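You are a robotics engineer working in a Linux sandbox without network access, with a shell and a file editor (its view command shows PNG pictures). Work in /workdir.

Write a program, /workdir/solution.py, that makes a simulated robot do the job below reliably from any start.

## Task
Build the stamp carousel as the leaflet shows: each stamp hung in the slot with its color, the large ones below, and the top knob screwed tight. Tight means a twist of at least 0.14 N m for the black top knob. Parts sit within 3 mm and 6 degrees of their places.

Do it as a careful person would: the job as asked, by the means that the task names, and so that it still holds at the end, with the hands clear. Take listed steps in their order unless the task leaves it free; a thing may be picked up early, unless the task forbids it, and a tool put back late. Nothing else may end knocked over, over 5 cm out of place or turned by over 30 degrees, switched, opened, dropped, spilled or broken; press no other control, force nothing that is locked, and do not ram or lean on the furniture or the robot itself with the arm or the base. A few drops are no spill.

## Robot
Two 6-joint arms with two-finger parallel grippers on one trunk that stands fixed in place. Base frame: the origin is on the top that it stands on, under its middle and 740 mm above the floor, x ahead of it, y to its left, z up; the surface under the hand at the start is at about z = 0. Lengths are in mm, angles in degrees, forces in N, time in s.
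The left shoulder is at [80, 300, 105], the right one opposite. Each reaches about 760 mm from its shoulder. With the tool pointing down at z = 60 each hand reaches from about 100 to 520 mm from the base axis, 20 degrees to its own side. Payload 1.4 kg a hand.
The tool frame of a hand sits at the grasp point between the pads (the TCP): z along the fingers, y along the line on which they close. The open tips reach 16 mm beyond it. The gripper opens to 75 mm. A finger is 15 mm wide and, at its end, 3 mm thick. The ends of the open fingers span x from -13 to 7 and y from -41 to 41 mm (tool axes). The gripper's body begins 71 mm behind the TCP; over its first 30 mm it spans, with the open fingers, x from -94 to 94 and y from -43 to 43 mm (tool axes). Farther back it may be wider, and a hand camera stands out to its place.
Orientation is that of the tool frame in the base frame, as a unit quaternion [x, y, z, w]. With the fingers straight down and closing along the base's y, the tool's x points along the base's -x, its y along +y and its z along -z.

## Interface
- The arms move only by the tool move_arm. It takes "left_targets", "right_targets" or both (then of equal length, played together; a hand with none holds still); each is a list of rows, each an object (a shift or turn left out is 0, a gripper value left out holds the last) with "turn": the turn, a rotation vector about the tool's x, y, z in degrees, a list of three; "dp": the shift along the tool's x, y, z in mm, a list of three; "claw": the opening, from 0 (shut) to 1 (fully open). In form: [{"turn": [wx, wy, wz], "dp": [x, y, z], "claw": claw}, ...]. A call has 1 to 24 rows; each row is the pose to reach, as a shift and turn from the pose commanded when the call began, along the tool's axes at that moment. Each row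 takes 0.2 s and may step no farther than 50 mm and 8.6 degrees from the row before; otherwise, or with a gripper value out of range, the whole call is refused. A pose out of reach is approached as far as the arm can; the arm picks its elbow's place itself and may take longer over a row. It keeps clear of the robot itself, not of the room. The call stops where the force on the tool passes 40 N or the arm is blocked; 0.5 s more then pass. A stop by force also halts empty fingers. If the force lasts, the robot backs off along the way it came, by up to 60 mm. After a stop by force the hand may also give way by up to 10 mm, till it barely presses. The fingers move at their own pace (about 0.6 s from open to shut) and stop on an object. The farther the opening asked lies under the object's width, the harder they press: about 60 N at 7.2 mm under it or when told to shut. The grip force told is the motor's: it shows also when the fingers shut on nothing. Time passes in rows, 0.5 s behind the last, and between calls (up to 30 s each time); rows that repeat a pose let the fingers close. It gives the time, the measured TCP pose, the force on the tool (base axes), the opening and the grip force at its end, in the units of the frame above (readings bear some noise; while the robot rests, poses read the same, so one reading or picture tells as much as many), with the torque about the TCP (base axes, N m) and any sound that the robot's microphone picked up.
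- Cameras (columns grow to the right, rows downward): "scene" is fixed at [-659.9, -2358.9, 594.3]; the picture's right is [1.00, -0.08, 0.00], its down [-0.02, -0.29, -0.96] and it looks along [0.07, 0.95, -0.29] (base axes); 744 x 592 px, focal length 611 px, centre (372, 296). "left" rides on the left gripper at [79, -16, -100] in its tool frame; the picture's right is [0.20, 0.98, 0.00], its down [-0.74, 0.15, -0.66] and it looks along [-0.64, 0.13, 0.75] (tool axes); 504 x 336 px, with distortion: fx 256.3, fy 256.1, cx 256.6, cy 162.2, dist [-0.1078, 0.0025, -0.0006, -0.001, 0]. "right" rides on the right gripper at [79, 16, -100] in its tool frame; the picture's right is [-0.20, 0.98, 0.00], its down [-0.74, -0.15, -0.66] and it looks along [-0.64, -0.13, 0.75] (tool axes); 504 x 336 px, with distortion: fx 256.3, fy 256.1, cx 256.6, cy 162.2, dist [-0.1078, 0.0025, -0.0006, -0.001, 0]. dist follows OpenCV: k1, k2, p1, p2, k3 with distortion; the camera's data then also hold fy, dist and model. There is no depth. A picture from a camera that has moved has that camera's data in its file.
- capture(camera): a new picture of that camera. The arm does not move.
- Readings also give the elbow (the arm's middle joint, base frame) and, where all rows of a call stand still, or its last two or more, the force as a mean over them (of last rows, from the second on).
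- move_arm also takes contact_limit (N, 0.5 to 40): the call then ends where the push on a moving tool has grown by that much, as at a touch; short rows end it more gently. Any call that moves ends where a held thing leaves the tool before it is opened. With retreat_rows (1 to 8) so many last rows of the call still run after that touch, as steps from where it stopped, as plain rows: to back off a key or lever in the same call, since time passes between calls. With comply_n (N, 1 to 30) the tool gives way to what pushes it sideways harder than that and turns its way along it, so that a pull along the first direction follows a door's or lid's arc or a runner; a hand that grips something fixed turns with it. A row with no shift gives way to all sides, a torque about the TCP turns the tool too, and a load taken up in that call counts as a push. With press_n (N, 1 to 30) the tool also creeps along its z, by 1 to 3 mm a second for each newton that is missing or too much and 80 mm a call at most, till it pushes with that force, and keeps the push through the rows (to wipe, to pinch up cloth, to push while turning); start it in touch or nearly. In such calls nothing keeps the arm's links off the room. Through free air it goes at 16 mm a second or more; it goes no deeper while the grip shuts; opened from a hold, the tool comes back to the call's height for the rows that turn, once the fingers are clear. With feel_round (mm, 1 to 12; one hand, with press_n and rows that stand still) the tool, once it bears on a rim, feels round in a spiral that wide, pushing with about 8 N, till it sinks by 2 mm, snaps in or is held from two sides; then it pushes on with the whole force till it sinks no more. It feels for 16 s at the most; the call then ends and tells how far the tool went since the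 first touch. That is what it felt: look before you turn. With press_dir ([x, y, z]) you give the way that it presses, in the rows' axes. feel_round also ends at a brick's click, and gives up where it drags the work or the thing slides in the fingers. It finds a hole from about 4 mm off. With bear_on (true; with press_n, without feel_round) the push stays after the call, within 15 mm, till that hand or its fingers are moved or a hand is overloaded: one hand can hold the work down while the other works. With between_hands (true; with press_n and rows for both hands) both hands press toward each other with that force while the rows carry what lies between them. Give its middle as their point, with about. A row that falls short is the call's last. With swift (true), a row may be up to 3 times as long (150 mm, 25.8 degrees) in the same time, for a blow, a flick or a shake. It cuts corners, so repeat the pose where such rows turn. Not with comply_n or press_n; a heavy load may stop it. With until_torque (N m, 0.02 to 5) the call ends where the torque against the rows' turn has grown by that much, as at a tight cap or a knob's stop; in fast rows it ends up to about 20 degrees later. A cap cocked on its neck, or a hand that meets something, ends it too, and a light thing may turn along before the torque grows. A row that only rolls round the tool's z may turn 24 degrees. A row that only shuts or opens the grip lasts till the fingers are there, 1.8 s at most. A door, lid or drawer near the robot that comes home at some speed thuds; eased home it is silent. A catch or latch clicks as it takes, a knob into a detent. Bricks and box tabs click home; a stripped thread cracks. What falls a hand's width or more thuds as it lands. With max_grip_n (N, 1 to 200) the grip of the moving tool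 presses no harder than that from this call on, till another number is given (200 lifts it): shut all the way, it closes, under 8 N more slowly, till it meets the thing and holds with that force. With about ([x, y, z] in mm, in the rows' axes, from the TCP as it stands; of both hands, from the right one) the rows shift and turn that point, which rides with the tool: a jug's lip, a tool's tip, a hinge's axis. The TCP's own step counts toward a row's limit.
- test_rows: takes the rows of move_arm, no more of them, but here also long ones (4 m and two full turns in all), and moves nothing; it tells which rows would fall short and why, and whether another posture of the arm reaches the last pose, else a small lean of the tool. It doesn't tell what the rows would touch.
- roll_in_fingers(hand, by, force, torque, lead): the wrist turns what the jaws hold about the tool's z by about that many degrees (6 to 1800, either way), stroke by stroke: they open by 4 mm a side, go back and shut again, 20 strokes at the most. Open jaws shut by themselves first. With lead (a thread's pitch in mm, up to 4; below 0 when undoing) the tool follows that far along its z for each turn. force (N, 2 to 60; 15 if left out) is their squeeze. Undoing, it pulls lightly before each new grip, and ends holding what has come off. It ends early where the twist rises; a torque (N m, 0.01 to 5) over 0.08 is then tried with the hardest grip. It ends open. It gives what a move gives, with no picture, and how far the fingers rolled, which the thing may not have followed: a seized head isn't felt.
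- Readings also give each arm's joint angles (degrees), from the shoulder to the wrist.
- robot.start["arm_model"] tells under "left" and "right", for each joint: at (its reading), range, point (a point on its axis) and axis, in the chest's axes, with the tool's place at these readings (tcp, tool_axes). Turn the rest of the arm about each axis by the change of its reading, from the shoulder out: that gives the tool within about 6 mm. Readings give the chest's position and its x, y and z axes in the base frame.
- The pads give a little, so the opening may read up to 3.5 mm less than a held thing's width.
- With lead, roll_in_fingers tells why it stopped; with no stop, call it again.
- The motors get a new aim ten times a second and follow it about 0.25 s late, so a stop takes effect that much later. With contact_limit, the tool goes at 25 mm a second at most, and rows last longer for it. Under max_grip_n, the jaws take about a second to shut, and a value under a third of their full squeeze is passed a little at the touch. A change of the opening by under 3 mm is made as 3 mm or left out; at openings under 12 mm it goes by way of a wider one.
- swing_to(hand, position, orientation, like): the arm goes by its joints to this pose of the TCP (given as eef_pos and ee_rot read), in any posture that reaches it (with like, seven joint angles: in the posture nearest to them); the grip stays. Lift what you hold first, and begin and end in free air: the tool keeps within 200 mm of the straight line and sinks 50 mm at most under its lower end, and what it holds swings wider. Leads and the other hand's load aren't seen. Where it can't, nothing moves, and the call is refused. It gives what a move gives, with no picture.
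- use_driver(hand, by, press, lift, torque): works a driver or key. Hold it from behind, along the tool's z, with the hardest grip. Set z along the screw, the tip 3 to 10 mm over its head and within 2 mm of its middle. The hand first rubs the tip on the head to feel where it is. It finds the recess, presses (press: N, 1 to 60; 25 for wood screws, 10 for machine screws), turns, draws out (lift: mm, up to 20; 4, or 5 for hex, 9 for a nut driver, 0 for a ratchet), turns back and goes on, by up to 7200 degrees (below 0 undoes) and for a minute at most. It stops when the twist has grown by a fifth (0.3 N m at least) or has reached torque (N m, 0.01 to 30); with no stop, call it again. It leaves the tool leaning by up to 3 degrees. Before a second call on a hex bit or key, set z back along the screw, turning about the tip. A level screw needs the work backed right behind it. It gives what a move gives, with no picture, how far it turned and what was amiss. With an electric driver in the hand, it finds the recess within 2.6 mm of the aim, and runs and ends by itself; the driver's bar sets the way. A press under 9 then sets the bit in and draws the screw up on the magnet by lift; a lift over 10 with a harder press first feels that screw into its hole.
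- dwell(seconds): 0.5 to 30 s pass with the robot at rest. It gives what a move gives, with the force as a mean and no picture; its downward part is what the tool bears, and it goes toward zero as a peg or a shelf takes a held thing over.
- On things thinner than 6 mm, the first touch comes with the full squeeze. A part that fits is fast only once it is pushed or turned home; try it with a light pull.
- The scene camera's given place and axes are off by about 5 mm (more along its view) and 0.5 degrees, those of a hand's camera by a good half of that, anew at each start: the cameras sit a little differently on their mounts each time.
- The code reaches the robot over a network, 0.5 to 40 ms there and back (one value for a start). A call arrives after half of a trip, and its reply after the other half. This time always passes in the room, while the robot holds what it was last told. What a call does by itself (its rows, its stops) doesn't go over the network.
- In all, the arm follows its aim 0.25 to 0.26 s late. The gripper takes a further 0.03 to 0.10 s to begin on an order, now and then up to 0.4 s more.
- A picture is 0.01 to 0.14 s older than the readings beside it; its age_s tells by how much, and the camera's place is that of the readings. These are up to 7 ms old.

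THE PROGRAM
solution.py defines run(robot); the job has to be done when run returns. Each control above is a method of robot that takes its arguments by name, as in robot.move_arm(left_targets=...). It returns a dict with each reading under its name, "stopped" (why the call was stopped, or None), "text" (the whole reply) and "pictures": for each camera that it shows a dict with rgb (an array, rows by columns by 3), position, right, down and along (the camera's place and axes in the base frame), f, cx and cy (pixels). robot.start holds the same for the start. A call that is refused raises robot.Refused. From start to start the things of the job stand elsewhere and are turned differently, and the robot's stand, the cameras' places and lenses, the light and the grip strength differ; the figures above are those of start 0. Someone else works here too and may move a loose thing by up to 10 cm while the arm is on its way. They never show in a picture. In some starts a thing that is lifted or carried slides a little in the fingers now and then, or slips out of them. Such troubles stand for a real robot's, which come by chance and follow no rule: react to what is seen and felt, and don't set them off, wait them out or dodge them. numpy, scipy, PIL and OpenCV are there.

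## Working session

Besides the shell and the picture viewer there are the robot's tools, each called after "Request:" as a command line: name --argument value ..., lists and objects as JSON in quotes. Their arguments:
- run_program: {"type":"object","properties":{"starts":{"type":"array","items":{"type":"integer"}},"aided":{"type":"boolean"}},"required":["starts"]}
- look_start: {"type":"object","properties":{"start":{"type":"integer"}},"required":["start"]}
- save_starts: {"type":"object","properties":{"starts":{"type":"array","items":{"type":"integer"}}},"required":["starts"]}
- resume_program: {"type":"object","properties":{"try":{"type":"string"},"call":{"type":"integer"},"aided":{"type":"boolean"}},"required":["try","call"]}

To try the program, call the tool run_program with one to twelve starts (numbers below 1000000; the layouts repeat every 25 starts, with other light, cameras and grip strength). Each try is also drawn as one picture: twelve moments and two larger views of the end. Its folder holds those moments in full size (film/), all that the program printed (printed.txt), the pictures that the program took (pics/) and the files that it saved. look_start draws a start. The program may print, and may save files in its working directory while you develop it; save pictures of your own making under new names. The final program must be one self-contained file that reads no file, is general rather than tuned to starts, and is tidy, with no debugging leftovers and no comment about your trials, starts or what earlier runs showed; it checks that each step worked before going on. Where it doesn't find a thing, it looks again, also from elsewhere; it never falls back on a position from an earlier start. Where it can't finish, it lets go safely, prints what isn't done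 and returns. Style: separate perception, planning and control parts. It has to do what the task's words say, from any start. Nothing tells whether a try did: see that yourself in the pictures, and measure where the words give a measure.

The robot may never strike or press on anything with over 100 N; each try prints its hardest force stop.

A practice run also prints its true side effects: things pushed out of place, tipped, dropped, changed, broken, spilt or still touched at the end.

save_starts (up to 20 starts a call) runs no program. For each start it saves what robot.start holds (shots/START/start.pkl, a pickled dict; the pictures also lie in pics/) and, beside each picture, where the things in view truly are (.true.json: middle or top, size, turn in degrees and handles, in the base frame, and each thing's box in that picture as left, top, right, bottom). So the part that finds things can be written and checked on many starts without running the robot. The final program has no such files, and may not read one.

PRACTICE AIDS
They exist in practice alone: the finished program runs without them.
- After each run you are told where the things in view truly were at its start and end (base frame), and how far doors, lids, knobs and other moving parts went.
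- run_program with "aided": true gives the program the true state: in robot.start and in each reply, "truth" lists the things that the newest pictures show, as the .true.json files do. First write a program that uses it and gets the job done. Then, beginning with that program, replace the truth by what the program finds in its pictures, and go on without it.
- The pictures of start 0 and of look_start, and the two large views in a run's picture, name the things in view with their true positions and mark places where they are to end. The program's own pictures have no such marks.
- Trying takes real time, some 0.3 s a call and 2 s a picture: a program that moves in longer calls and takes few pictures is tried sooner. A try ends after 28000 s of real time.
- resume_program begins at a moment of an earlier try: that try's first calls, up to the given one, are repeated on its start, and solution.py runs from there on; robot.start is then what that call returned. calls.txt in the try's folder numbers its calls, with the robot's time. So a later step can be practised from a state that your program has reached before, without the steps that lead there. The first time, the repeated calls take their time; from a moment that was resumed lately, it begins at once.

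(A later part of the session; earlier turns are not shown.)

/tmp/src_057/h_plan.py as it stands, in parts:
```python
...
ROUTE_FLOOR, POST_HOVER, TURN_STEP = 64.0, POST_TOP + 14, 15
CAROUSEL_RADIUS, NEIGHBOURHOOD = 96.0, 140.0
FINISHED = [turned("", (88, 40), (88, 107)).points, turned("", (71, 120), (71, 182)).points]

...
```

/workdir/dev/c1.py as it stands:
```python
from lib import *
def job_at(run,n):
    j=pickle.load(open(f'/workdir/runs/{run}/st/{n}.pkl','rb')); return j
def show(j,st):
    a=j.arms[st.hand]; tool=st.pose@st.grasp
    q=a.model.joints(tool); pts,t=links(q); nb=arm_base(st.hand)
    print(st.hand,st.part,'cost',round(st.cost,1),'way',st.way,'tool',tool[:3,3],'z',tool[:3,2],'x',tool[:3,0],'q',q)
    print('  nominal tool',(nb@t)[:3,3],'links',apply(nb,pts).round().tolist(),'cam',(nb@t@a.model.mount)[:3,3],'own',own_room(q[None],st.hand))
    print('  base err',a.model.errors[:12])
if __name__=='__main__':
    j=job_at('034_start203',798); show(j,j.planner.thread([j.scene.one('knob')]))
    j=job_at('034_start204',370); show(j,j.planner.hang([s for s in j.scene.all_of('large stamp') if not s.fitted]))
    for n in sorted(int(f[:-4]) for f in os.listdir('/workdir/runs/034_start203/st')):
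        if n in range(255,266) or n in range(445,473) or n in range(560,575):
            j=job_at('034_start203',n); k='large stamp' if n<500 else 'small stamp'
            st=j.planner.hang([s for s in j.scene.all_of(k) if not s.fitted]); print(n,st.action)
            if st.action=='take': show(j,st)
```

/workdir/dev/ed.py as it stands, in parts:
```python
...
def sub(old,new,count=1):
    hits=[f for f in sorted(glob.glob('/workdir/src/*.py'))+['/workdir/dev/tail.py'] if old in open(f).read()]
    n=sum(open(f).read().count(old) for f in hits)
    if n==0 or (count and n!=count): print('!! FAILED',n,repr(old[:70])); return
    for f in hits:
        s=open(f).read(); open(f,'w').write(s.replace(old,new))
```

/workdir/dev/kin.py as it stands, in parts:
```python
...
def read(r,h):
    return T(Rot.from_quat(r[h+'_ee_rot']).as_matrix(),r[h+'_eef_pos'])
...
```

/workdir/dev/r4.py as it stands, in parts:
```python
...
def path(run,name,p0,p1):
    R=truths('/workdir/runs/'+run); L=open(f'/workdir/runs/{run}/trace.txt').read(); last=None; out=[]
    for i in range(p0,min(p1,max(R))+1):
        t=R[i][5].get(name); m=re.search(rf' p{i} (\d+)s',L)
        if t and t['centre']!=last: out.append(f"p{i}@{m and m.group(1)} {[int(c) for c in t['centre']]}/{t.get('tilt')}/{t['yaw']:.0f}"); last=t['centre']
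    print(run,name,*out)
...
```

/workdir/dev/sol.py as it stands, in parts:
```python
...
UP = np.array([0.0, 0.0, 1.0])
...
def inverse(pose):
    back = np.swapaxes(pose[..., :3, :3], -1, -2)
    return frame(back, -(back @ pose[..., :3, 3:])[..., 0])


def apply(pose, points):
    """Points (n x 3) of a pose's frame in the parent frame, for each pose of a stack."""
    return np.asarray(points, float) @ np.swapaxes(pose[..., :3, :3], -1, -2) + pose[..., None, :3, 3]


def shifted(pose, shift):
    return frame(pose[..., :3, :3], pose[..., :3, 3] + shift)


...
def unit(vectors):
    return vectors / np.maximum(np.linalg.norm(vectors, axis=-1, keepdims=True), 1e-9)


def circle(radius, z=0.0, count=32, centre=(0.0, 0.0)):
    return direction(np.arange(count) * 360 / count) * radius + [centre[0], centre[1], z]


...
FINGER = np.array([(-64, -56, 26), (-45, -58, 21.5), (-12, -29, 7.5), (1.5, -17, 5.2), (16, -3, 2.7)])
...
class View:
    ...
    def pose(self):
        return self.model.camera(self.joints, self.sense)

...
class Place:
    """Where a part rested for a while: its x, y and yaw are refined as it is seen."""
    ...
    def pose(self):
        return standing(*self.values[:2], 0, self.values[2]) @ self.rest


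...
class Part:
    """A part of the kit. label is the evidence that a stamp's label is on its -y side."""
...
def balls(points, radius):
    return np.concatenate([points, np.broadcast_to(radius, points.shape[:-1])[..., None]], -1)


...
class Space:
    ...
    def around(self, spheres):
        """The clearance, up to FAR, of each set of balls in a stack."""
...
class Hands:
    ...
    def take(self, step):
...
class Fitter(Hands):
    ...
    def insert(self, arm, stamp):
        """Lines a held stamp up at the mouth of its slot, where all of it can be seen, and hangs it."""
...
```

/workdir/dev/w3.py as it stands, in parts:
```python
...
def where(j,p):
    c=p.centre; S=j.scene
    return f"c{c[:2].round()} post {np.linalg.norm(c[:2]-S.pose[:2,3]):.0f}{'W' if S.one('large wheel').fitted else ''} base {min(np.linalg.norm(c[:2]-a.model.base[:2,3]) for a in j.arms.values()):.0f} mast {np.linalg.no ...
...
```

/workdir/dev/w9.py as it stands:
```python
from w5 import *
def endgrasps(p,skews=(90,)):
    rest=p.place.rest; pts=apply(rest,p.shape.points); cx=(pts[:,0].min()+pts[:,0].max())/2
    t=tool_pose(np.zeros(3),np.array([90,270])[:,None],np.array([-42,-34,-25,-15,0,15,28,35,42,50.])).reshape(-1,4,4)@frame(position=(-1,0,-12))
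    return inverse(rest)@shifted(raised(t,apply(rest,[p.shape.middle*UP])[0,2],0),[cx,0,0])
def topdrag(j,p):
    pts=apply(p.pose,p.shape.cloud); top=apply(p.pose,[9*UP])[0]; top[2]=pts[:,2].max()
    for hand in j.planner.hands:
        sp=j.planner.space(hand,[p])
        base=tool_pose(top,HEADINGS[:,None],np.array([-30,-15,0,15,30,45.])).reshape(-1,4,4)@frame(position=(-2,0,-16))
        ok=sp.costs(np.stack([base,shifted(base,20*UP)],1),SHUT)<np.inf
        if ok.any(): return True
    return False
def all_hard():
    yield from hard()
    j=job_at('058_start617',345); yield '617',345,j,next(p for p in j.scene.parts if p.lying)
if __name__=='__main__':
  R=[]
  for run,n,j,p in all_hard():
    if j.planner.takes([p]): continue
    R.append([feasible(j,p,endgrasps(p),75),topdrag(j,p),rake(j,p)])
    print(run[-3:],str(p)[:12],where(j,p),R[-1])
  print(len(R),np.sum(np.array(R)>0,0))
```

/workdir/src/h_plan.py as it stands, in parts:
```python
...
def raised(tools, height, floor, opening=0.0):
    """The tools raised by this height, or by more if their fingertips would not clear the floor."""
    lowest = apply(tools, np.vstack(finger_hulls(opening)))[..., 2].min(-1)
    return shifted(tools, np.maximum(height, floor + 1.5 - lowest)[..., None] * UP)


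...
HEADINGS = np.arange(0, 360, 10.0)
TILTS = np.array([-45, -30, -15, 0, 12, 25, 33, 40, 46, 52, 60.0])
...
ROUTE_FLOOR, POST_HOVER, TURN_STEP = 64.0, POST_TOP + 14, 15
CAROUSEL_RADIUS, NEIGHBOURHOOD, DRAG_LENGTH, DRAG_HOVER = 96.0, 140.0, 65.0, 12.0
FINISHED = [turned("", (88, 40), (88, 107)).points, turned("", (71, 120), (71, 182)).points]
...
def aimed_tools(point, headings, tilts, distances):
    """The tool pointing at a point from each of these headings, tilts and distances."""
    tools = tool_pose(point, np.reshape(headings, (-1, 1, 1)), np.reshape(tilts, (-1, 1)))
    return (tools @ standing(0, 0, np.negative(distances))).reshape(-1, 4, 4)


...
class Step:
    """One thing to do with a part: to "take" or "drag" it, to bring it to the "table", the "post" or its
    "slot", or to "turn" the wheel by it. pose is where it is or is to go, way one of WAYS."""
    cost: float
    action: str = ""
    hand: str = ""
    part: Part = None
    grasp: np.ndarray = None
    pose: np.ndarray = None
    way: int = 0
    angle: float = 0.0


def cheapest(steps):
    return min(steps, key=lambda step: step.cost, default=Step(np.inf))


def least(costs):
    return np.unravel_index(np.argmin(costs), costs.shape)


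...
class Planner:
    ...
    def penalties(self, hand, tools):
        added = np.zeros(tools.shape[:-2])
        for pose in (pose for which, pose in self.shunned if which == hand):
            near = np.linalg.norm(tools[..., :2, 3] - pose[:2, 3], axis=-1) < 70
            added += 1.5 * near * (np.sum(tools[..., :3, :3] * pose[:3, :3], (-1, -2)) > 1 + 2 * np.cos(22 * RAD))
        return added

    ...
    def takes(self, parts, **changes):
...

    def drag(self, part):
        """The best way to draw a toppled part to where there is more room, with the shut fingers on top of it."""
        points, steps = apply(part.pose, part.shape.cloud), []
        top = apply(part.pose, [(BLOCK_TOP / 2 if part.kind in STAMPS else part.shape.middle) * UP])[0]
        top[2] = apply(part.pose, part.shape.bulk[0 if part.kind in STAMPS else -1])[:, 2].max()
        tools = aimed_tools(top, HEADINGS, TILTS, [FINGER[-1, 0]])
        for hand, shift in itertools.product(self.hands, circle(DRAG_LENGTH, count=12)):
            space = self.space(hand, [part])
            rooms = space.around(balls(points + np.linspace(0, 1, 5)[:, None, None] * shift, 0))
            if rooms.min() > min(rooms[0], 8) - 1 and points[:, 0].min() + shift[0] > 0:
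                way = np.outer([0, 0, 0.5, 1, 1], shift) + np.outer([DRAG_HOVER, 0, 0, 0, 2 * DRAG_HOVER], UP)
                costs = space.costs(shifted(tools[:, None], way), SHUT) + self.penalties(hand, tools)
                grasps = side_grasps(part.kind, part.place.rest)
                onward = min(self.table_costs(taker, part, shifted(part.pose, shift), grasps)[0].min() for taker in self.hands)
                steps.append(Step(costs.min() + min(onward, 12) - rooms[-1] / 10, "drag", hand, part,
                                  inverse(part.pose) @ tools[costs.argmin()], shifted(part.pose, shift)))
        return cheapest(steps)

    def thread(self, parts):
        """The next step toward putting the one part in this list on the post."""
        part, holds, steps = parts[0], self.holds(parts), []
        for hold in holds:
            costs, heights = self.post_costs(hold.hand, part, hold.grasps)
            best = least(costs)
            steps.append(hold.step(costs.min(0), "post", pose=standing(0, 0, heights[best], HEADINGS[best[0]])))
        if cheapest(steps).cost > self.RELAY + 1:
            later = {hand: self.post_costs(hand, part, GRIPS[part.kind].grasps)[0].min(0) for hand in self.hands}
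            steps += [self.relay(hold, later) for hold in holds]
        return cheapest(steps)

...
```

```bash
cd /workdir; cat dev/w5.py; cat dev/tail.py; ls runs | tail -5; ls runs/060*/ runs/060*/film | head -60; tail -40 runs/060*/printed.txt
```

```text
from w3 import *
def hard(strip=True):
    for run,n,name,values,rest in pickle.load(open('hard.pkl','rb')):
        j=job_at(run,n); S=j.scene; p=next(p for p in S.parts if str(p)==name); p.place=Place(standing(*values[:2],0,values[2])@rest,rest)
        if strip: S.parts=[q for q in S.parts if q is p or q.fitted or not q.resting]
        yield run,n,j,p
def grasps(p,tilts,offs,sides,mid=None):
    rest=p.place.rest; hs=np.add.outer([0,180],offs).ravel()
    t=(tool_pose(np.zeros(3),hs[:,None],np.array(tilts,float)).reshape(-1,1,4,4)@frame(rot(0,np.array(sides,float)))).reshape(-1,4,4)@frame(position=(-1,0,-11))
    low=apply(t,np.vstack(finger_hulls(GRIPS[p.kind].narrow_opening)))[...,2].min(-1)
    return inverse(rest)@shifted(t,np.maximum(apply(rest,[p.shape.middle*UP])[0,2],1.5-low)[:,None]*UP)
def feasible(j,p,G,opening):
    for hand in j.planner.hands:
        sp=j.planner.space(hand,[p]); t=p.pose@G; ok=sp.costs(t[:,None],opening)<np.inf
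        for slant,rise,_ in WAYS:
            if ok.any() and (sp.costs(lifted(t[ok][:,None],slant,rise*np.array([.3,.65,1])),opening)<np.inf).any(): return True
    return False
def rake(j,p,tilts=TILTS):
    best=0
    for hand in j.planner.hands:
        sp,sp2=j.planner.space(hand,[p]),j.planner.space(hand)
        base=raised(tool_pose(np.zeros(3),HEADINGS[::2,None],tilts).reshape(-1,4,4)@frame(position=(-2,0,-15)),0,1)
        pts=apply(p.pose,p.shape.cloud); c=apply(p.pose,[24*UP])[0]*[1,1,0]
        for a in range(0,360,30):
            d=direction(a); rel=pts-c; near=abs(rel@direction(a+90))<12; back=(rel[near]@d).min()-11
            start=shifted(base,c+back*d); ok=sp2.costs(np.stack([start,shifted(start,25*UP)],1),SHUT)<np.inf
            if not ok.any(): continue
            ok2=sp.costs(np.stack([shifted(start[ok],s*d) for s in (25,50,75)],1),SHUT)<np.inf
            if ok2.any() and sp.around(balls(np.stack([pts+s*d for s in (30,60)]),0)).min()>0:
                old=p.place.values.copy(); p.place.values=old+[*(60*d[:2]),0]; t=j.planner.takes([p]); p.place.values=old
                best=max(best,2 if t else 1)
                if best==2: return 2
    return best
if __name__=='__main__':
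    R=[]
    T2=list(SIDE_TILTS)+[-58,-50,50,58]
    for run,n,j,p in hard():
        o=GRIPS[p.kind].opening; no=GRIPS[p.kind].narrow_opening
        R.append([feasible(j,p,grasps(p,*a),op) for a,op in (((SIDE_TILTS,[0],[0]),o),((T2,[0],[0]),o),((T2,[-25,-12,0,12,25],[0]),o),((T2,[0],[-30,-15,0,15,30]),no),((T2,[-20,0,20],[-30,-15,0,15,30]),no))]+[rake(j,p)])
        if not R[-1][-2] and R[-1][-1]<2: print(run[-3:],where(j,p),R[-1][-1])
    R=np.array(R); print(len(R),R[:,:-1].sum(0),(R[:,-1]==2).sum(),(R[:,-1]>0).sum(),((R[:,-1]==2)|(R[:,-2]>0)).sum())


# ---- development tail ----
import pickle as _pk, time as _tm, os as _os, sys as _sys
np.set_printoptions(precision=1, suppress=True, linewidth=170)
class _Rec:
    def __init__(s, robot): s._r = robot; s.start = robot.start; s.Refused = robot.Refused; s.n = 0; s.pics = 0; s.clock = 0; s.truth = {}; s.pairs = {}
    def __getattr__(s, n):
        if n.startswith('__'): raise AttributeError(n)
        def f(**k):
            r = getattr(s._r, n)(**k); s.n += 1; s.pics += n == 'capture'; s.clock = r.get('clock', s.clock)
            now = {t['name']: t for t in r.get('truth') or []}; s.truth.update(now)
            for name, t in now.items():
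                w = now.get(name.split()[0] + ' stamp wheel')
                if w and name.endswith('stamp'): s.pairs[name] = (t, w)
            if VERBOSE and n == 'move_arm': _log('       reply', {x: r[x] for x in r if x.endswith('force') and x.split('_')[0] + '_targets' in k or ' ' in x and 'joint' not in x and 'chest' not in x})
            for x in r:
                if 'leant' in x: _log('   LEANT', x); print('LEANT', s.n, x)
            for x in r:
                if 'out of reach' in x and n == 'move_arm': _log('   SHORT', x[:60], r[x][:200]); _pk.dump((s.n, k, s.before, {y: r[y] for y in r if y != 'pictures'}, s.cmd), open('short.pkl', 'ab'))
            if n != 'test_rows': s.before = {y: r[y] for y in r if 'joint' in y}
            if r.get('stopped'): _log('   STOP', r['stopped'][:150])
            snd = {x: r[x] for x in r if 'sound' in x or 'heard' in x}
            if snd: _log('   SOUND', snd)
            return r
        return f
    def __getstate__(s): return {}
_R = None; _F = open('trace.txt', 'w')
def _log(*a): print(f'[{_R.n} p{_R.pics} {_R.clock:.0f}s]', *a, file=_F, flush=True)
def _wrap(cls, name, pre=None, post=None):
    f = getattr(cls, name)
    def g(s, *a, **k):
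        if pre: pre(s, *a, **k)
        r = f(s, *a, **k)
        if post: post(r, s, *a, **k)
        return r
    setattr(cls, name, g)
def _tilt(g): return np.arctan2(-g[2, 0], -g[2, 2]) / RAD
def _state(job):
    lenses, job.lenses = job.lenses, {h: copy.copy(v) for h, v in job.lenses.items()}
    for v in job.lenses.values(): v.rgb = v.light = None
    _os.makedirs('st', exist_ok=True); _pk.dump(job, open(f'st/{_R.n}.pkl', 'wb')); job.lenses = lenses
_wrap(Job, 'advance', lambda s, *a: _state(s)); _wrap(Job, 'tighten', lambda s, *a: _state(s))
_wrap(Job, 'perform', lambda s, st: _log(st.action.upper(), st.hand, st.part, f'cost {st.cost:.1f}', '' if st.grasp is None else f'tilt {_tilt(st.grasp):.0f} way {st.way} ang {st.angle}', '' if st.pose is None else st.pose[:3, 3]))
_wrap(Job, 'look_round', None, lambda r, s, v: _log('round', len(v), s.planner.hands, [(str(p), p.pose[:2, 3]) for p in s.scene.parts]))
_wrap(Planner, 'side_look', None, lambda r, s, p: _log('  side look', r[0], f'tilt {_tilt(r[1]):.0f} aside {wrap(heading(-r[1][:3, 2]) - s.slot_heading(p)):.0f}'))
_wrap(Job, 'look_closely', lambda s, p, f=None: _log('  close look', p))
_wrap(Job, 'survey', None, lambda r, s, v: _log('SURVEY', *[f'{p}{p.pose[:2, 3].round()}{yaw_of(p.pose):.0f}/{p.label:.1f}' for p in s.scene.parts], s.scene.missing()))
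for _n in ('read_label', 'search', 'inspect'): _wrap(Job, _n, lambda s, p, _n=_n: _log(_n.upper(), p))
_wrap(Job, 'close_on', None, lambda r, s, a, p, pose: _log('  width', a.opening))
_wrap(Job, 'look_at_slot', None, lambda r, s, a, p, *o: _log('  slot', r))
_wrap(Job, 'is_caught', lambda s, a, p: _log('  tapped in', p.pose[:3, 3] - s.scene.pose[:3, 3]), lambda r, s, a, p: _log('  caught', r, p.pose[:3, 3] - s.scene.pose[:3, 3]))
_wrap(Job, 'takes_thread', None, lambda r, s, a, p: _log('  thread holds', r, p.pose[:3, 3] - s.scene.pose[:3, 3]))
_wrap(Job, 'lower', None, lambda r, s, a, p, l: _log('  lowered', p.pose[:3, 3] - s.scene.pose[:3, 3], l))
_wrap(Job, 'screw', None, lambda r, s, a, k, *x: _log('  screw', r, k.pose[:3, 3] - s.scene.pose[:3, 3], a.torque))
_wrap(Job, 'twist_harder', None, lambda r, s, a, k, idle: _log('  twist', r, idle))
_wrap(Job, 'release', lambda s, a, o: _log('  release at', s.scene.held_by(a).pose[:3, 3] - s.scene.pose[:3, 3]))
_wrap(Planner, 'shun', lambda s: _sys.exc_info()[1] and _log('  TROUBLE', _sys.exc_info()[1]))
_fits = []
_fs = fit_shape
def fit_shape(*a, **k):
    r = _fs(*a, **k); _fits.append(r); del _fits[:-20]; return r
def _best(): return f'sup {max((f.support for f in _fits), default=0):.2f} n {_fits[-1].samples if _fits else 0} x{len(_fits)}'
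def _held(s, v, p, *a): _fits.clear(); s._o = p.place.offset
_wrap(Scene, 'measure_held', _held, lambda r, s, v, p, *a: _log('  held', r, _best(), to_twist(inverse(s._o) @ p.place.offset), f'label {p.label:.1f}', _err(p)))
_wrap(Scene, 'measure', lambda *a: _fits.clear(), lambda r, s, v, p: _log('  seen', _best(), r is not None and to_twist(inverse(p.pose) @ r), f'label {p.label:.1f}'))
_wrap(Scene, 'measure_wheel', _held, lambda r, s, v, p: _log('  wheel', r, _best(), p.place.offset[:3, 3], f'yaw {yaw_of(p.pose):.1f} lean {lean_of(p.pose):.1f}'))
_wrap(Scene, 'measure_hung', lambda *a: _fits.clear(), lambda r, s, v, p: _log('  hung', r, _best(), s.miss_of(p), _hungerr(s, p)))
_wrap(Scene, 'measure_threaded', lambda *a: _fits.clear(), lambda r, s, v, p: _log('  threaded', r, _best(), (p.pose - s.pose)[:3, 3]))
_wrap(Scene, 'refind', lambda s, v, p, *a: setattr(s, '_p', p.pose), lambda r, s, v, p, *a: _log('  refind', p, a, r, (p.pose - s._p)[:2, 3], f'{wrap(yaw_of(p.pose) - yaw_of(s._p)):.0f} label {p.label:.1f} lean {lean_of(p.pose):.0f}', (_true(p) or {}).get('tilt')))
_wrap(Scene, 'discover', None, lambda r, s, v, kinds, st, least: len(kinds) > 1 and _log('  discover', len(v), least, s.missing(), [x[:2].round() for x in r[:3]]))
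def _true(p):
    n = {'large wheel': 'large stamp wheel', 'small wheel': 'small stamp wheel'}.get(p.kind, str(p))
    return _R.truth.get(n) or next((t for k, t in _R.truth.items() if all(w in k for w in str(p).split())), None)
def _slid(r, a, *poses, speed=10, end='rest'):
    if VERBOSE:
        job = _JOB[0]; p = job.scene.held_by(a)
        _log('     slide', end, 'miss', (a.pose - poses[-1])[:3, 3], 'part', p and (p.pose - job.scene.pose)[:3, 3], 'strain', a.strain)
_wrap(Arm, 'slide', None, _slid)
_JOB = []
_wrap(Arm, '_rows', lambda a, c: setattr(_R, 'cmd', (a.hand, a.command.copy(), np.array(c))))
def _assured(a, poses):
    try: _as(a, poses); ok = True
    except Trouble as e:
        ok = False; raise
    finally: _pk.dump((ok, _R.cmd), open('assure.pkl', 'ab'))
_as = Arm.assure; Arm.assure = _assured
_wrap(Job, "build", lambda s: _JOB.append(s))
def _halt(s, *a):
    if UNTIL and _R.n > UNTIL: raise SystemExit
_wrap(Job, 'advance', _halt)
VERBOSE = _os.path.exists('/workdir/dev/VERBOSE'); UNTIL = int(open('/workdir/dev/UNTIL').read()) if _os.path.exists('/workdir/dev/UNTIL') else 0
def _err(p):
    t = _true(p)
    return f"yawerr {wrap(yaw_of(p.pose) - t['yaw']):.0f} lean {lean_of(p.pose):.0f}/{t['tilt']}" if t and p.kind in STAMPS else ''
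def _hungerr(s, p):
    t, w = _true(p), _true(s.wheel_for(p))
    if not (t and w): return ''
    d = np.subtract(t['centre'], w['centre']); n = WHEELS[s.wheel_for(p).kind]
    return f"TRUE yaw {wrap(t['yaw'] - 90 - w['yaw'], 360 / n[1]):.0f} out {np.hypot(*d[:2]) - n[0] + SEAT_INSET:.1f}"
_REC = []
_DROPS = open('/workdir/dev/DROP').read().split(',') if _os.path.exists('/workdir/dev/DROP') else []
def _drop(r, s, st):
    k = next((d for d in _DROPS if d.strip() in str(st.part)), None)
    if k and lean_of(st.pose) < 45:
        _DROPS.remove(k); a = s.arms[st.hand]; rng = np.random.default_rng(_R.n)
        try: a.slide(a.pose @ frame(rot(0, rng.uniform(-20, 20)) @ rot(1, rng.choice([-15, 20]))))
        except Trouble: pass
        _log('DROP', st.part); s.release(a, 50); raise Trouble('dropped')
_wrap(Job, 'take', None, _drop)
def _verdict(job):
    T = dict(_R.truth); T.update({t['name']: t for t in _R.capture(camera='scene').get('truth') or []}); out = []
    if not T: return
    base = T['large stamp wheel']['centre']
    for n, z in (('long wooden sleeve', 50.5), ('large stamp wheel', 98), ('short wooden sleeve', 135.5), ('small stamp wheel', 173), ('brass collar', 192), ('black top knob', 211.5)):
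        if n not in T: out.append('?' + n); continue
        d = np.subtract(T[n]['centre'], [*base[:2], z])
        if np.linalg.norm(d) > 2.5: out.append(f'!{n} {d}')
    for p in job.scene.parts:
        if p.kind in STAMPS:
            if str(p) not in _R.pairs: out.append('?' + str(p)); continue
            t, tw = _R.pairs[str(p)]; n = WHEELS[job.scene.wheel_for(p).kind]
            d = np.subtract(t['centre'], tw['centre']); a = heading(d) - tw['yaw']; a -= wrap(a, 360 / n[1])
            y = wrap(t['yaw'] - 90 - tw['yaw'] - a); o = np.hypot(*d[:2]) - n[0] + SEAT_INSET
            out.append(('!' + str(p) + ' ' if abs(y) > 6 or abs(o) > 3 else '') + f"{y:.0f}/{o:.1f}/{p.color[:2]}{a % 360 * n[1] / 360:.0f}")
    print('VERDICT', ' '.join(out))
_wrap(Job, 'finish', None, lambda r, s: _verdict(s))
def _look(r, s, arm, reply=None): r.index = _R.pics if reply is None else 0; r.opening = arm.opening; r.truth = dict(_R.truth); _pk.dump((r.index, arm.hand, r.joints, r.sense, r.opening, r.truth), open('views.pkl', 'ab'))
_wrap(Hands, 'look', None, _look)
def _record(name):
    def pre(s, v, p, *a):
        kept, s.map.sightings = s.map.sightings, []
        shapes = [q.shape for q in s.parts]
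        for q in s.parts: q.shape = None
        with open('rec.pkl', 'ab') as f: _pk.dump((name, v.index, v.model.hand, v.joints, v.sense, v.opening, s, s.parts.index(p), bool(a and a[0]), v.truth), f)
        s.map.sightings = kept
        for q, sh in zip(s.parts, shapes): q.shape = sh
    _wrap(Scene, name, pre)
for _n in ('measure_held', 'measure_wheel', 'measure_hung', 'measure', 'measure_threaded'): _record(_n)
_run = run
def run(robot):
    global _R
    _R = _Rec(robot); t0 = _tm.time()
    try:
        if RESUME:
            global UNTIL
            path = next(p for p in RESUME.split(',') if p.split('/')[0].split('_')[1] == _os.getcwd().split('_')[-1]).replace('/', '/st/')
            job = _pk.load(open(f'/workdir/runs/{path}.pkl', 'rb')); job.robot = _R; _R.n = int(_os.path.basename(path))
            if UNTIL: UNTIL += _R.n
            for a in job.arms.values(): a.robot = _R
            for p in job.scene.parts: p.__dict__.setdefault('taken', [])
            job.__dict__.setdefault('active', None); job.__dict__.setdefault('focus', None); job.planner.__dict__.setdefault('wanted', None); _JOB.append(job)
            Job.begin = lambda s: None
            if not job.scene.one('large wheel').resting: Job.make_room = lambda s: None
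            try: job.build()
            except (Unfinished, Trouble) as reason: print(f"Stopping: {reason}.")
            job.finish()
        else: _run(_R)
    except SystemExit: pass
    except Exception:
        import traceback; open('crash.txt', 'w').write(traceback.format_exc()); print('CRASH', *traceback.format_exc().splitlines()[-4:])
    finally: print(f'calls {_R.n} pics {_R.pics} clock {_R.clock:.0f} real {_tm.time() - t0:.0f} cpu {_tm.process_time():.0f}')
_wrap(Job, 'drag', lambda s, st: _log('  drag from', st.part.pose[:3, 3], 'lean', lean_of(st.part.pose), 'by', (st.pose - st.part.pose)[:2, 3], 'axis', st.part.pose[:2, 2], 'tool z', (st.part.pose @ st.grasp)[:3, 2]))
if _os.path.exists('/workdir/dev/EXP'): exec(open('/workdir/dev/EXP').read())
058_start620
058_start621
058_start622
059_start617
060_start617
runs/060_start617/:
assure.pkl
calls.txt
film
film.png
pics
printed.txt
rec.pkl
short.pkl
solution.py
st
trace.txt
views.pkl

runs/060_start617/film:
00_0s.png
01_27s.png
02_66s.png
03_96s.png
04_140s.png
05_181s.png
06_283s.png
07_357s.png
08_498s.png
09_619s.png
10_813s.png
11_894s.png
Trying again: the large red stamp is not where it was.
Trying again: the hand would come too near the robot's body.
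Trying again: the hand would come too near the robot's body.
Trying again: row 1 (row 1: the arm would meet the robot's body; short by 4.0 mm and 1.0 degrees).
Trying again: the hand would come too near the robot's body.
Trying again: the hand would come too near the robot's body.
calls 417 pics 16 clock 894 real 118 cpu 55
```

```bash
cd /workdir; cut -c1-220 runs/060*/trace.txt | head -70; ls runs/060*/pics | tail -20; cat dev/w3.py
```

```text
[338 p0 0s] SEARCH large red stamp
[339 p0 710s]        reply {'left_wrist_force': [-1.5, 0.2, -4.6], 'left_mean force': [-1.72, -0.17, -4.34], 'left_finger_force': 0.1, 'right_mean force': [0.61, -0.48, 0.8]}
[340 p0 713s]        reply {'left_wrist_force': [-0.9, 3.9, -3.4], 'left_finger_force': 0.1}
[342 p1 714s]        reply {'left_wrist_force': [-0.6, -0.8, -2.9], 'left_finger_force': 0.1}
[344 p2 716s]        reply {'left_wrist_force': [3.8, -0.4, 4.6], 'left_finger_force': 0.1}
[345 p3 716s]   refind large red stamp (220, 0.7) True [-2.5  1.7] 154 label 0.0 lean 88 89
[345 p3 716s] DRAG left large red stamp cost -2.6 tilt -133 way 0 ang 0.0 [186.1 424.1  10.1]
[345 p3 716s]   drag from [153.6 367.8  10.1] lean 88.5 by [32.5 56.3] axis [-0.9  0.3] tool z [-0.6  0.4 -0.7]
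[346 p3 723s]        reply {'left_wrist_force': [3.2, 0.2, 5.0], 'left_mean force': [3.38, -0.06, 4.62], 'left_finger_force': 0.1, 'right_mean force': [0.52, -0.18, 0.53]}
[347 p3 728s]        reply {'left_wrist_force': [-0.1, -0.3, 2.5], 'left_finger_force': 0.1}
[348 p3 734s]        reply {'left_wrist_force': [1.8, -0.2, -0.3], 'left_finger_force': 0.1}
[350 p3 737s]        reply {'left_wrist_force': [-2.6, -0.4, 1.1], 'left_finger_force': 0.1}
[350 p3 737s]      slide rest miss [-0.8 -0.6 -0.6] part None strain [ 0.4  0.4 -0.4  0.2 -0.1  0.2]
[351 p3 739s]        reply {'left_wrist_force': [3.6, -5.8, 10.7], 'left_finger_force': 0.1}
[351 p3 739s]      slide push miss [-0.4 -0.4  7.8] part None strain [ 0.9  2.   1.6 -2.5 -0.9  1. ]
[352 p3 744s]        reply {'left_wrist_force': [-0.6, -0.4, 1.1], 'left_finger_force': 0.0}
[352 p3 744s]      slide touch miss [-0.4 -1.7  0.4] part None strain [ 0.5  0.4 -0.3 -0.  -0.6 -0.5]
[353 p3 745s]        reply {'left_wrist_force': [-0.2, -0.5, -4.7], 'left_finger_force': 0.1}
[353 p3 745s]      slide roughly miss [ 1.4 -0.1 -0.7] part None strain [ 1.3 -0.7 -1.1  1.4 -1.1 -1.3]
[353 p3 745s]   close look [137.3 441.2  11.5]
[354 p3 749s]        reply {'left_wrist_force': [0.4, -0.4, -4.6], 'left_finger_force': 0.0}
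[355 p4 749s]   seen sup 0.03 n 118 x1 False label 0.0
[355 p4 749s]   refind large red stamp (125, 0.66) False [0. 0.] 0 label 0.0 lean 88 89
[355 p4 749s]   TROUBLE the large red stamp is not where it was
[355 p4 749s] SEARCH large red stamp
[356 p4 756s]        reply {'left_wrist_force': [-3.4, 2.4, -5.5], 'left_finger_force': 0.0}
[358 p5 758s]        reply {'left_wrist_force': [0.5, -1.1, 2.5], 'left_finger_force': 0.1}
[360 p6 760s]        reply {'left_wrist_force': [0.8, 2.6, 3.6], 'left_finger_force': 0.0}
[361 p6 766s]        reply {'left_wrist_force': [0.1, 0.3, 3.2], 'left_finger_force': 0.1}
[362 p6 771s]        reply {'left_wrist_force': [1.2, 1.0, 3.3], 'left_finger_force': 0.0}
[363 p7 771s]   refind large red stamp (220, 0.7) True [-29.2 -46.4] 4 label 0.0 lean 88 89
[363 p7 771s] TAKE left large red stamp cost 20.3 tilt -84 way 0 ang 0.0 [156.8 377.6  10.1]
[364 p7 786s]        reply {'left_wrist_force': [1.4, 1.2, 3.1], 'left_mean force': [1.76, 0.81, 3.02], 'left_finger_force': 0.0, 'right_mean force': [0.33, -0.14, 0.36]}
[365 p7 790s]        reply {'left_wrist_force': [1.6, 3.0, 3.0], 'left_finger_force': 0.0}
[366 p7 792s]        reply {'left_wrist_force': [-0.5, -0.1, -1.9], 'left_finger_force': 0.1}
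[366 p7 792s]      slide rest miss [0.1 0.4 0.9] part None strain [ 0.5 -0.3  0.2 -0.2  0.2 -0. ]
[367 p8 792s]   seen sup 0.80 n 133 x1 [ 1.9 -0.3  1.3  0.  -2.7 -0.1] label 0.0
[369 p8 793s]        reply {'left_wrist_force': [1.7, 4.6, 2.4], 'left_finger_force': 0.1}
[369 p8 793s]      slide roughly miss [ 0.6 -0.3  0.2] part None strain [-0.6 -1.1  1.1  0.  -0.7  1.5]
[369 p8 793s]   TROUBLE the hand would come too near the robot's body
[369 p8 793s] TAKE left large red stamp cost 21.8 tilt -84 way 0 ang 0.0 [156.9 377.6  10.1]
[370 p8 801s]        reply {'left_wrist_force': [0.6, 3.3, 2.3], 'left_mean force': [0.97, 3.18, 2.11], 'left_finger_force': 0.0, 'right_mean force': [0.13, -0.21, 0.31]}
[371 p8 802s]        reply {'left_wrist_force': [-0.5, -1.7, -1.3], 'left_finger_force': 0.0}
[372 p8 804s]        reply {'left_wrist_force': [-1.2, 0.5, 0.0], 'left_finger_force': 0.1}
[372 p8 804s]      slide rest miss [ 0.   0.2 -0.3] part None strain [ 0.5  0.4 -0.1  0.1  0.2 -0.1]
[373 p9 804s]   seen sup 0.73 n 135 x1 [ 1.7  0.   0.9  0.  -2.2 -0.1] label 0.0
[375 p9 805s]        reply {'left_wrist_force': [-2.6, -2.0, -3.0], 'left_finger_force': 0.1}
[375 p9 805s]      slide roughly miss [ 0.9  0.8 -0.5] part None strain [-0.9  1.2 -0.7  1.3 -0.8  1.3]
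[375 p9 805s]   TROUBLE the hand would come too near the robot's body
[375 p9 805s] TAKE left large red stamp cost 24.0 tilt -99 way 2 ang 0.0 [156.6 377.3  10.1]
[376 p9 813s]        reply {'left_wrist_force': [-1.3, -1.7, -2.2], 'left_mean force': [-1.88, -1.91, -2.22], 'left_finger_force': 0.1, 'right_mean force': [0.6, -0.22, 0.14]}
[377 p9 815s]        reply {'left_wrist_force': [-4.5, -2.3, -2.9], 'left_finger_force': 0.1}
[378 p9 817s]        reply {'left_wrist_force': [-0.6, -1.7, -1.1], 'left_finger_force': 0.0}
[378 p9 817s]      slide rest miss [ 1.8  0.5 -0.2] part None strain [ 0.2 -0.1  0.2  0.2 -0.2  0.1]
[379 p10 817s]   seen sup 0.66 n 155 x1 [-0.3  1.6  1.   0.   0.3  0. ] label 0.0
[381 p10 821s]        reply {'left_wrist_force': [0.8, 0.5, -0.6], 'left_finger_force': 0.0}
[381 p10 821s]      slide rest miss [ 1.9  0.8 -0. ] part None strain [ 0.4  0.4  0.   0.3 -0.1  0.3]
[382 p10 822s]        reply {'left_wrist_force': [0.4, -1.5, -0.5], 'left_finger_force': 0.3, 'left hand out of reach, approached as far as the arm can': "row 1 (row 1: the arm would meet the robot's body; short by 4.0 m
[382 p10 822s]    SHORT left hand out of reach, approached as far as the arm can row 1 (row 1: the arm would meet the robot's body; short by 4.0 mm and 1.0 degrees)
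[384 p10 825s]        reply {'left_wrist_force': [-4.4, -1.8, -2.8], 'left_finger_force': 0.2}
[384 p10 825s]      slide roughly miss [ 3.2  1.2 -0.3] part None strain [-0.2  0.5 -0.6  1.3  1.  -0.7]
[384 p10 825s]   TROUBLE row 1 (row 1: the arm would meet the robot's body; short by 4.0 mm and 1.0 degrees)
[384 p10 825s] TAKE left large red stamp cost 25.7 tilt -99 way 2 ang 0.0 [156.3 377.   10.1]
[385 p10 833s]        reply {'left_wrist_force': [-3.2, -0.3, -2.9], 'left_mean force': [-3.73, -1.45, -2.16], 'left_finger_force': 0.0, 'right_mean force': [0.13, -0.32, 0.16]}
[386 p10 834s]        reply {'left_wrist_force': [3.3, 2.6, 2.1], 'left_finger_force': 0.1}
[387 p10 836s]        reply {'left_wrist_force': [1.1, 0.4, -0.2], 'left_finger_force': 0.1}
[387 p10 836s]      slide rest miss [0.1 0.9 0.3] part None strain [-0.1  0.   0.1  0.   0.2  0.2]
[388 p11 836s]   seen sup 0.65 n 153 x1 [ 0.1  1.2  1.8  0.  -0.2 -0. ] label 0.0
[390 p11 837s]        reply {'left_wrist_force': [4.2, 1.3, 1.2], 'left_finger_force': 0.1}
[390 p11 837s]      slide roughly miss [ 2.   1.2 -0.7] part None strain [ 0.9 -1.1  0.8  1.4  0.2  1.3]
412_left.json
412_left.png
416_left.json
416_left.png
422_left.json
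422_left.png
429_left.json
429_left.png
438_left.json
438_left.png
444_left.json
444_left.png
453_right.json
453_right.png
460_right.json
460_right.png
462_right.json
462_right.png
468_right.json
468_right.png
from c1 import *
import re,time,lib
def cases(count,seed=0):
    rng=np.random.default_rng(seed); C=[]
    for d in sorted(glob.glob('/workdir/runs/05[35]*/trace.txt')):
        for l in open(d):
            m=re.match(r'\[(\d+) .*\] TAKE \w+ (\w+ \w+ stamp|\w+ sleeve) cost',l)
            if m and 'tilt -1' not in l[:0] and os.path.exists(d[:-9]+f'st/{m.group(1)}.pkl'): C.append((d.split('/')[3],int(m.group(1)),m.group(2)))
    for k in rng.permutation(len(C))[:count]:
        run,n,name=C[k]; j=job_at(run,n); S=j.scene; p=next(p for p in S.parts if str(p)==name)
        if not p.resting: continue
        old=p.pose[:3,3]
        for t in range(30):
            rest=rests_of(p.kind)[2:][rng.integers(len(rests_of(p.kind))-2)]
            at=old*[1,1,0]+direction(rng.uniform(0,360))*rng.uniform(20,70); p.place=Place(standing(*at[:2],0,rng.uniform(0,360))@rest,rest)
            pts=apply(p.pose,p.shape.cloud); sp=j.planner.space('left',[p]); sp.bench.other_work=-np.inf
            hulls=[h for q in S.parts if q is not p and not q.lost for h in q.hulls]
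            if Space(sp.model,[column(h) for h in hulls],sp.bench).around(balls(pts[None],0))[0]>0: break
        else: continue
        yield run,n,j,p
def where(j,p):
    c=p.centre; S=j.scene
    return f"c{c[:2].round()} post {np.linalg.norm(c[:2]-S.pose[:2,3]):.0f}{'W' if S.one('large wheel').fitted else ''} base {min(np.linalg.norm(c[:2]-a.model.base[:2,3]) for a in j.arms.values()):.0f} mast {np.linalg.norm(c[:2]):.0f} leaf {S.pose[0,3]+210-c[0]:.0f}"
def alone(j,p):
    """takes with all other loose parts away"""
    S=j.scene; keep=S.parts; S.parts=[q for q in keep if q is p or q.fitted or not q.resting]
    try: return j.planner.takes([p])
    finally: S.parts=keep
if __name__=='__main__':
    tot=bad=bad2=0; t0=time.time()
    for run,n,j,p in cases(int(sys.argv[1])):
        tot+=1
        if not j.planner.takes([p]):
            bad+=1
            if not alone(j,p): bad2+=1; len(sys.argv)>2 and print(run[-3:],n,str(p)[:12],where(j,p))
    print(tot,bad,bad2,time.time()-t0)
```

View /workdir/runs/060_start617/film.png

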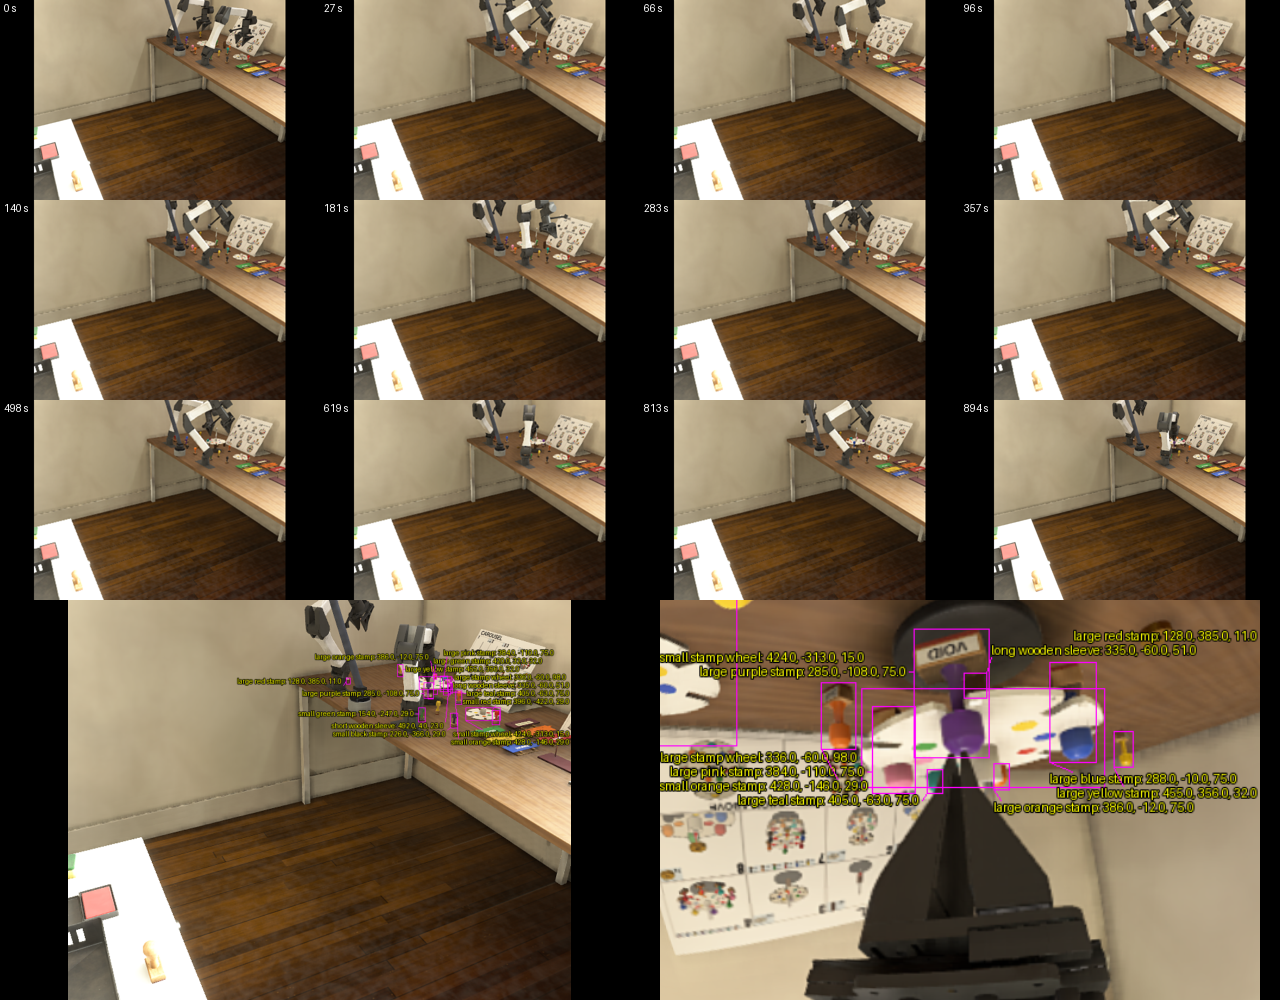

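```bash
cd /workdir; sed -n 1,125p src/f_scene.py; cat dev/ed.py; grep -h "TAKE" runs/05[0-8]*/trace.txt | awk '{for(i=1;i<=NF;i++) if($i=="cost") c=$(i+1); if (c>11) print c}' | sort -n | tr '\n' ' '
```

```text
# ======================================================================================
# Perception: what is known of the parts, kept up to date with every picture
# ======================================================================================

class Part:
    """A part of the kit. label is the evidence that a stamp's label is on its -y side."""

    def __init__(self, kind, place):
        self.kind, self.shape, self.place = kind, SHAPES[kind], place
        self.color, self.dots, self.label = None, None, 0.0
        self.fitted, self.tight, self.lost, self.abandoned = kind == "foot", False, False, False
        self.inspected, self.reseated, self.taken = 0, 0, []

    def __str__(self):
        return self.kind.replace(" ", f" {self.color} ") if self.color else self.kind

    @property
    def pose(self):
        return self.place.pose

    @property
    def centre(self):
        return apply(self.pose, [self.shape.middle * UP])[0]

    @property
    def hulls(self):
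        pose = self.pose
        return [apply(pose, points) for points in self.shape.bulk]

    @property
    def resting(self):
        return isinstance(self.place, Place) and not self.lost

    @property
    def lying(self):
        return self.resting and lean_of(self.pose) > 45

    @property
    def askew(self):
        """Whether a held part is not square to the jaws. It is then only laid down again."""
        return abs(self.place.offset[1, 2]) > 0.15

    @property
    def reversed(self):
        """Whether a stamp was seen hanging with its label toward the post."""
        return self.label < -0.5

    def distance(self, points):
        """How far the points are beside the part, seen from above."""
        x, y, radius = column(np.concatenate(self.hulls))[:3]
        return np.linalg.norm(points[..., :2] - [x, y], axis=-1) - radius

    def may_show(self, views, point, tolerance):
        """Whether the pictures have a stamp's color at this point; other parts are not told by color."""
        color = median_color([patch_color(view, point + circle(4, count=6)) for view in views])
        return not self.color or color_distances([color], [self.color])[0, 0] < tolerance

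    def note_label(self, evidence):
        """Adds evidence, and turns the stamp's frame round if the label is on the other side."""
        self.label += evidence
        if self.label < 0:
            self.label, half_turn = -self.label, standing(0, 0, 0, 180)
            if isinstance(self.place, Place):
                self.place.rest = self.place.rest @ half_turn
            else:
                self.place.offset = self.place.offset @ half_turn


class Scene:
    """The parts that were found. Its pose is that of the post, on which the carousel is built."""

    TABLE = (-30, 620)

    def __init__(self):
        self.map, self.parts = Map(), []

    def all_of(self, kind):
        return [part for part in self.parts if part.kind == kind]

    def one(self, kind):
        return next(iter(self.all_of(kind)), None)

    def held_by(self, arm):
        return next((part for part in self.parts if getattr(part.place, "base", None) is arm), None)

    def missing(self):
        return [kind for kind, count in COUNTS.items() if len(self.all_of(kind)) < count]

    @property
    def pose(self):
        return standing(*self.one("foot").pose[:2, 3])

    def wheel_for(self, stamp):
        return next(self.one(wheel) for wheel in CARRIES if CARRIES[wheel] == stamp.kind)

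    def seat_of(self, stamp, out=0.0, up=0.0):
        """The pose of a stamp in the slot of its color."""
        wheel = self.wheel_for(stamp)
        return wheel.pose @ slot_pose(wheel.kind, wheel.dots.index(stamp.color) * 360 / len(wheel.dots), out, up)

    def miss_of(self, stamp):
        """The twist from its seat to a stamp, taken at its head: x runs along the rim, y toward the post."""
        head = standing(0, 0, STAMPS[stamp.kind][3])
        return to_twist(inverse(self.seat_of(stamp) @ head) @ stamp.pose @ head)

    def settle(self, part):
        """Notes where a part that leaves the fingers will come to rest."""
        pose = part.pose
        on_post = inverse(self.pose) @ pose
        if part.kind in SEATS and np.linalg.norm(on_post[:2, 3]) < 8 and pose[2, 3] < POST_TOP + 3:
            height = np.clip(pose[2, 3], SEATS["knob"], KNOB_START) if part.kind == "knob" else SEATS[part.kind]
            part.place = Attached(self, standing(0, 0, height, yaw_of(on_post)))
        elif part.kind in STAMPS and self.wheel_for(part).fitted and np.linalg.norm(self.miss_of(part)[:3]) < 18:
            part.place = Attached(self.wheel_for(part), inverse(self.wheel_for(part).pose) @ self.seat_of(part))
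        else:
            rest = min(rests_of(part.kind), key=lambda rest: np.linalg.norm(rest[2, :3] - pose[2, :3]))
            part.place, part.lost = Place(pose, rest), pose[2, 3] > rest[2, 3] + 5

    def unblocked(self, view, pose, middle, ignore=()):
        """The view without the parts that may hide one at this pose."""
        camera, hulls = view.pose, []
        reach = np.linalg.norm(pose[:2, 3] - camera[:2, 3])
        height = apply(pose, [middle * UP])[0, 2]
import glob
def sub(old,new,count=1):
    hits=[f for f in sorted(glob.glob('/workdir/src/*.py'))+['/workdir/dev/tail.py'] if old in open(f).read()]
    n=sum(open(f).read().count(old) for f in hits)
    if n==0 or (count and n!=count): print('!! FAILED',n,repr(old[:70])); return
    for f in hits:
        s=open(f).read(); open(f,'w').write(s.replace(old,new))
11.5 11.5 11.6 12.3 12.3 12.3 12.3 12.6 12.9 14.2 14.3 14.3 15.1 15.4 15.6 15.6 15.8 15.8 15.8 15.8 16.3 16.3 16.4 16.5 16.5 16.6 16.6 16.6 16.6 16.9 16.9 17.0 17.0 17.2 17.2 17.6 17.6 17.7 17.7 17.7 17.7 17.8 18.0 18.0 18.2 18.2 18.2 18.3 18.3 18.3 18.3 18.3 18.3 18.3 18.5 18.5 18.8 19.0 19.0 19.0 21.7 21.7 23.8 
```

```bash
cd /workdir/dev; cat > /tmp/e1.py <<'EOF'
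import sys,re; sys.path.insert(0,'/workdir/dev')
from ed import sub
s=open('/workdir/src/h_plan.py').read()
a=s.index('    def drag(self, part):'); b=s.index('    def thread(self, parts):')
s=s[:a]+'''    def taking_cost(self, part, **changes):
        return min((hold.costs.min() for hold in self.takes([part], **changes)), default=np.inf)

    def push(self, part):
        """The best way to push a toppled part on with the fingertips, if it is then much easier to take."""
        points, steps = apply(part.pose, part.shape.cloud), []
        tips = raised(aimed_tools(points.mean(0) * [1, 1, 0], HEADINGS[::2], TILTS, [FINGER[-1, 0]]), 0, 1, PUSH_OPENING)
        hover, backs = (points[:, 2].max() + PUSH_HOVER) * UP, np.arange(16, 60, 7)
        for hand, shift in itertools.product(self.hands, circle(PUSH_LENGTH, count=12)):
            space, careful = self.space(hand, [part]), self.space(hand, [part], points[:, None])
            rooms = space.around(balls(points + np.linspace(0, 1, 5)[:, None, None] * shift, 0))
            if rooms.min() < min(rooms[0], 8) - 1 or points[:, 0].min() + shift[0] < 0:
                continue
            starts = shifted(tips[:, None], -np.outer(backs, unit(shift)))
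            costs = space.costs(shifted(starts[:, :, None], [0 * UP, shift / 2, shift, shift + hover]), PUSH_OPENING)
            costs[costs < np.inf] += careful.costs(shifted(starts[costs < np.inf][:, None], [0 * UP, hover / 2, hover]),
                                                   PUSH_OPENING)
            costs += self.penalties(hand, starts) + backs / 8
            if costs.min() < np.inf:
                moved = replace_place(part, shifted(part.pose, 0.7 * shift))
                onward = min(self.taking_cost(moved, without=part), 20) - rooms[-1] / 10
                steps.append(Step(costs.min() / 2 + onward, "push", hand, part, inverse(part.pose) @ starts[least(costs)],
                                  shifted(part.pose, shift)))
        return cheapest(steps)

'''.replace('replace_place(part, shifted(part.pose, 0.7 * shift))','Part(part.kind, Place(shifted(part.pose, 0.7 * shift), part.place.rest))')+s[b:]
open('/workdir/src/h_plan.py','w').write(s)
sub('CAROUSEL_RADIUS, NEIGHBOURHOOD, DRAG_LENGTH, DRAG_HOVER = 96.0, 140.0, 65.0, 12.0','CAROUSEL_RADIUS, NEIGHBOURHOOD = 96.0, 140.0\nPUSH_LENGTH, PUSH_HOVER, PUSH_OPENING = 80.0, 12.0, 14.0')
sub('to "take" or "drag" it','to "take" or "push" it')
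EOF
python3 /tmp/e1.py; cd ..; ./mk.sh dev; cd dev; cat > w10.py <<'EOF'
from w9 import *
for run,n,j,p in all_hard():
    now=j.planner.taking_cost(p)
    if now<8: continue
    t0=time.time(); st=j.planner.push(p)
    if st.cost<np.inf:
        t=p.pose@st.grasp; print(run[-3:],str(p)[:12],where(j,p),f'{now:.0f}',st.hand,f'{st.cost:.1f}',(st.pose-p.pose)[:2,3].round(),t[:3,2].round(1),f'{time.time()-t0:.1f}s')
    else: print(run[-3:],str(p)[:12],where(j,p),f'{now:.0f}','-')
EOF
sed -i "s/^_wrap(Job, 'drag'/#_wrap(Job, 'drag'/" tail.py; cd ..; ./mk.sh dev; cd dev; timeout 560 python3 w10.py
```

```text
Traceback (most recent call last):
  File "/workdir/dev/w10.py", line 7, in <module>
    t=p.pose@st.grasp; print(run[-3:],str(p)[:12],where(j,p),f'{now:.0f}',st.hand,f'{st.cost:.1f}',(st.pose-p.pose)[:2,3].round(),t[:3,2].round(1),f'{time.time()-t0:.1f}s')
                                                  ~~~~~^^^^^
  File "/workdir/dev/w3.py", line 23, in where
    return f"c{c[:2].round()} post {np.linalg.norm(c[:2]-S.pose[:2,3]):.0f}{'W' if S.one('large wheel').fitted else ''} base {min(np.linalg.norm(c[:2]-a.model.base[:2,3]) for a in j.arms.values()):.0f} mast {np.linalg.norm(c[:2]):.0f} leaf {S.pose[0,3]+210-c[0]:.0f}"
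                                                                                   ^^^^^^^^^^^^^^^^^^^^^^^^^^^
AttributeError: 'NoneType' object has no attribute 'fitted'
```

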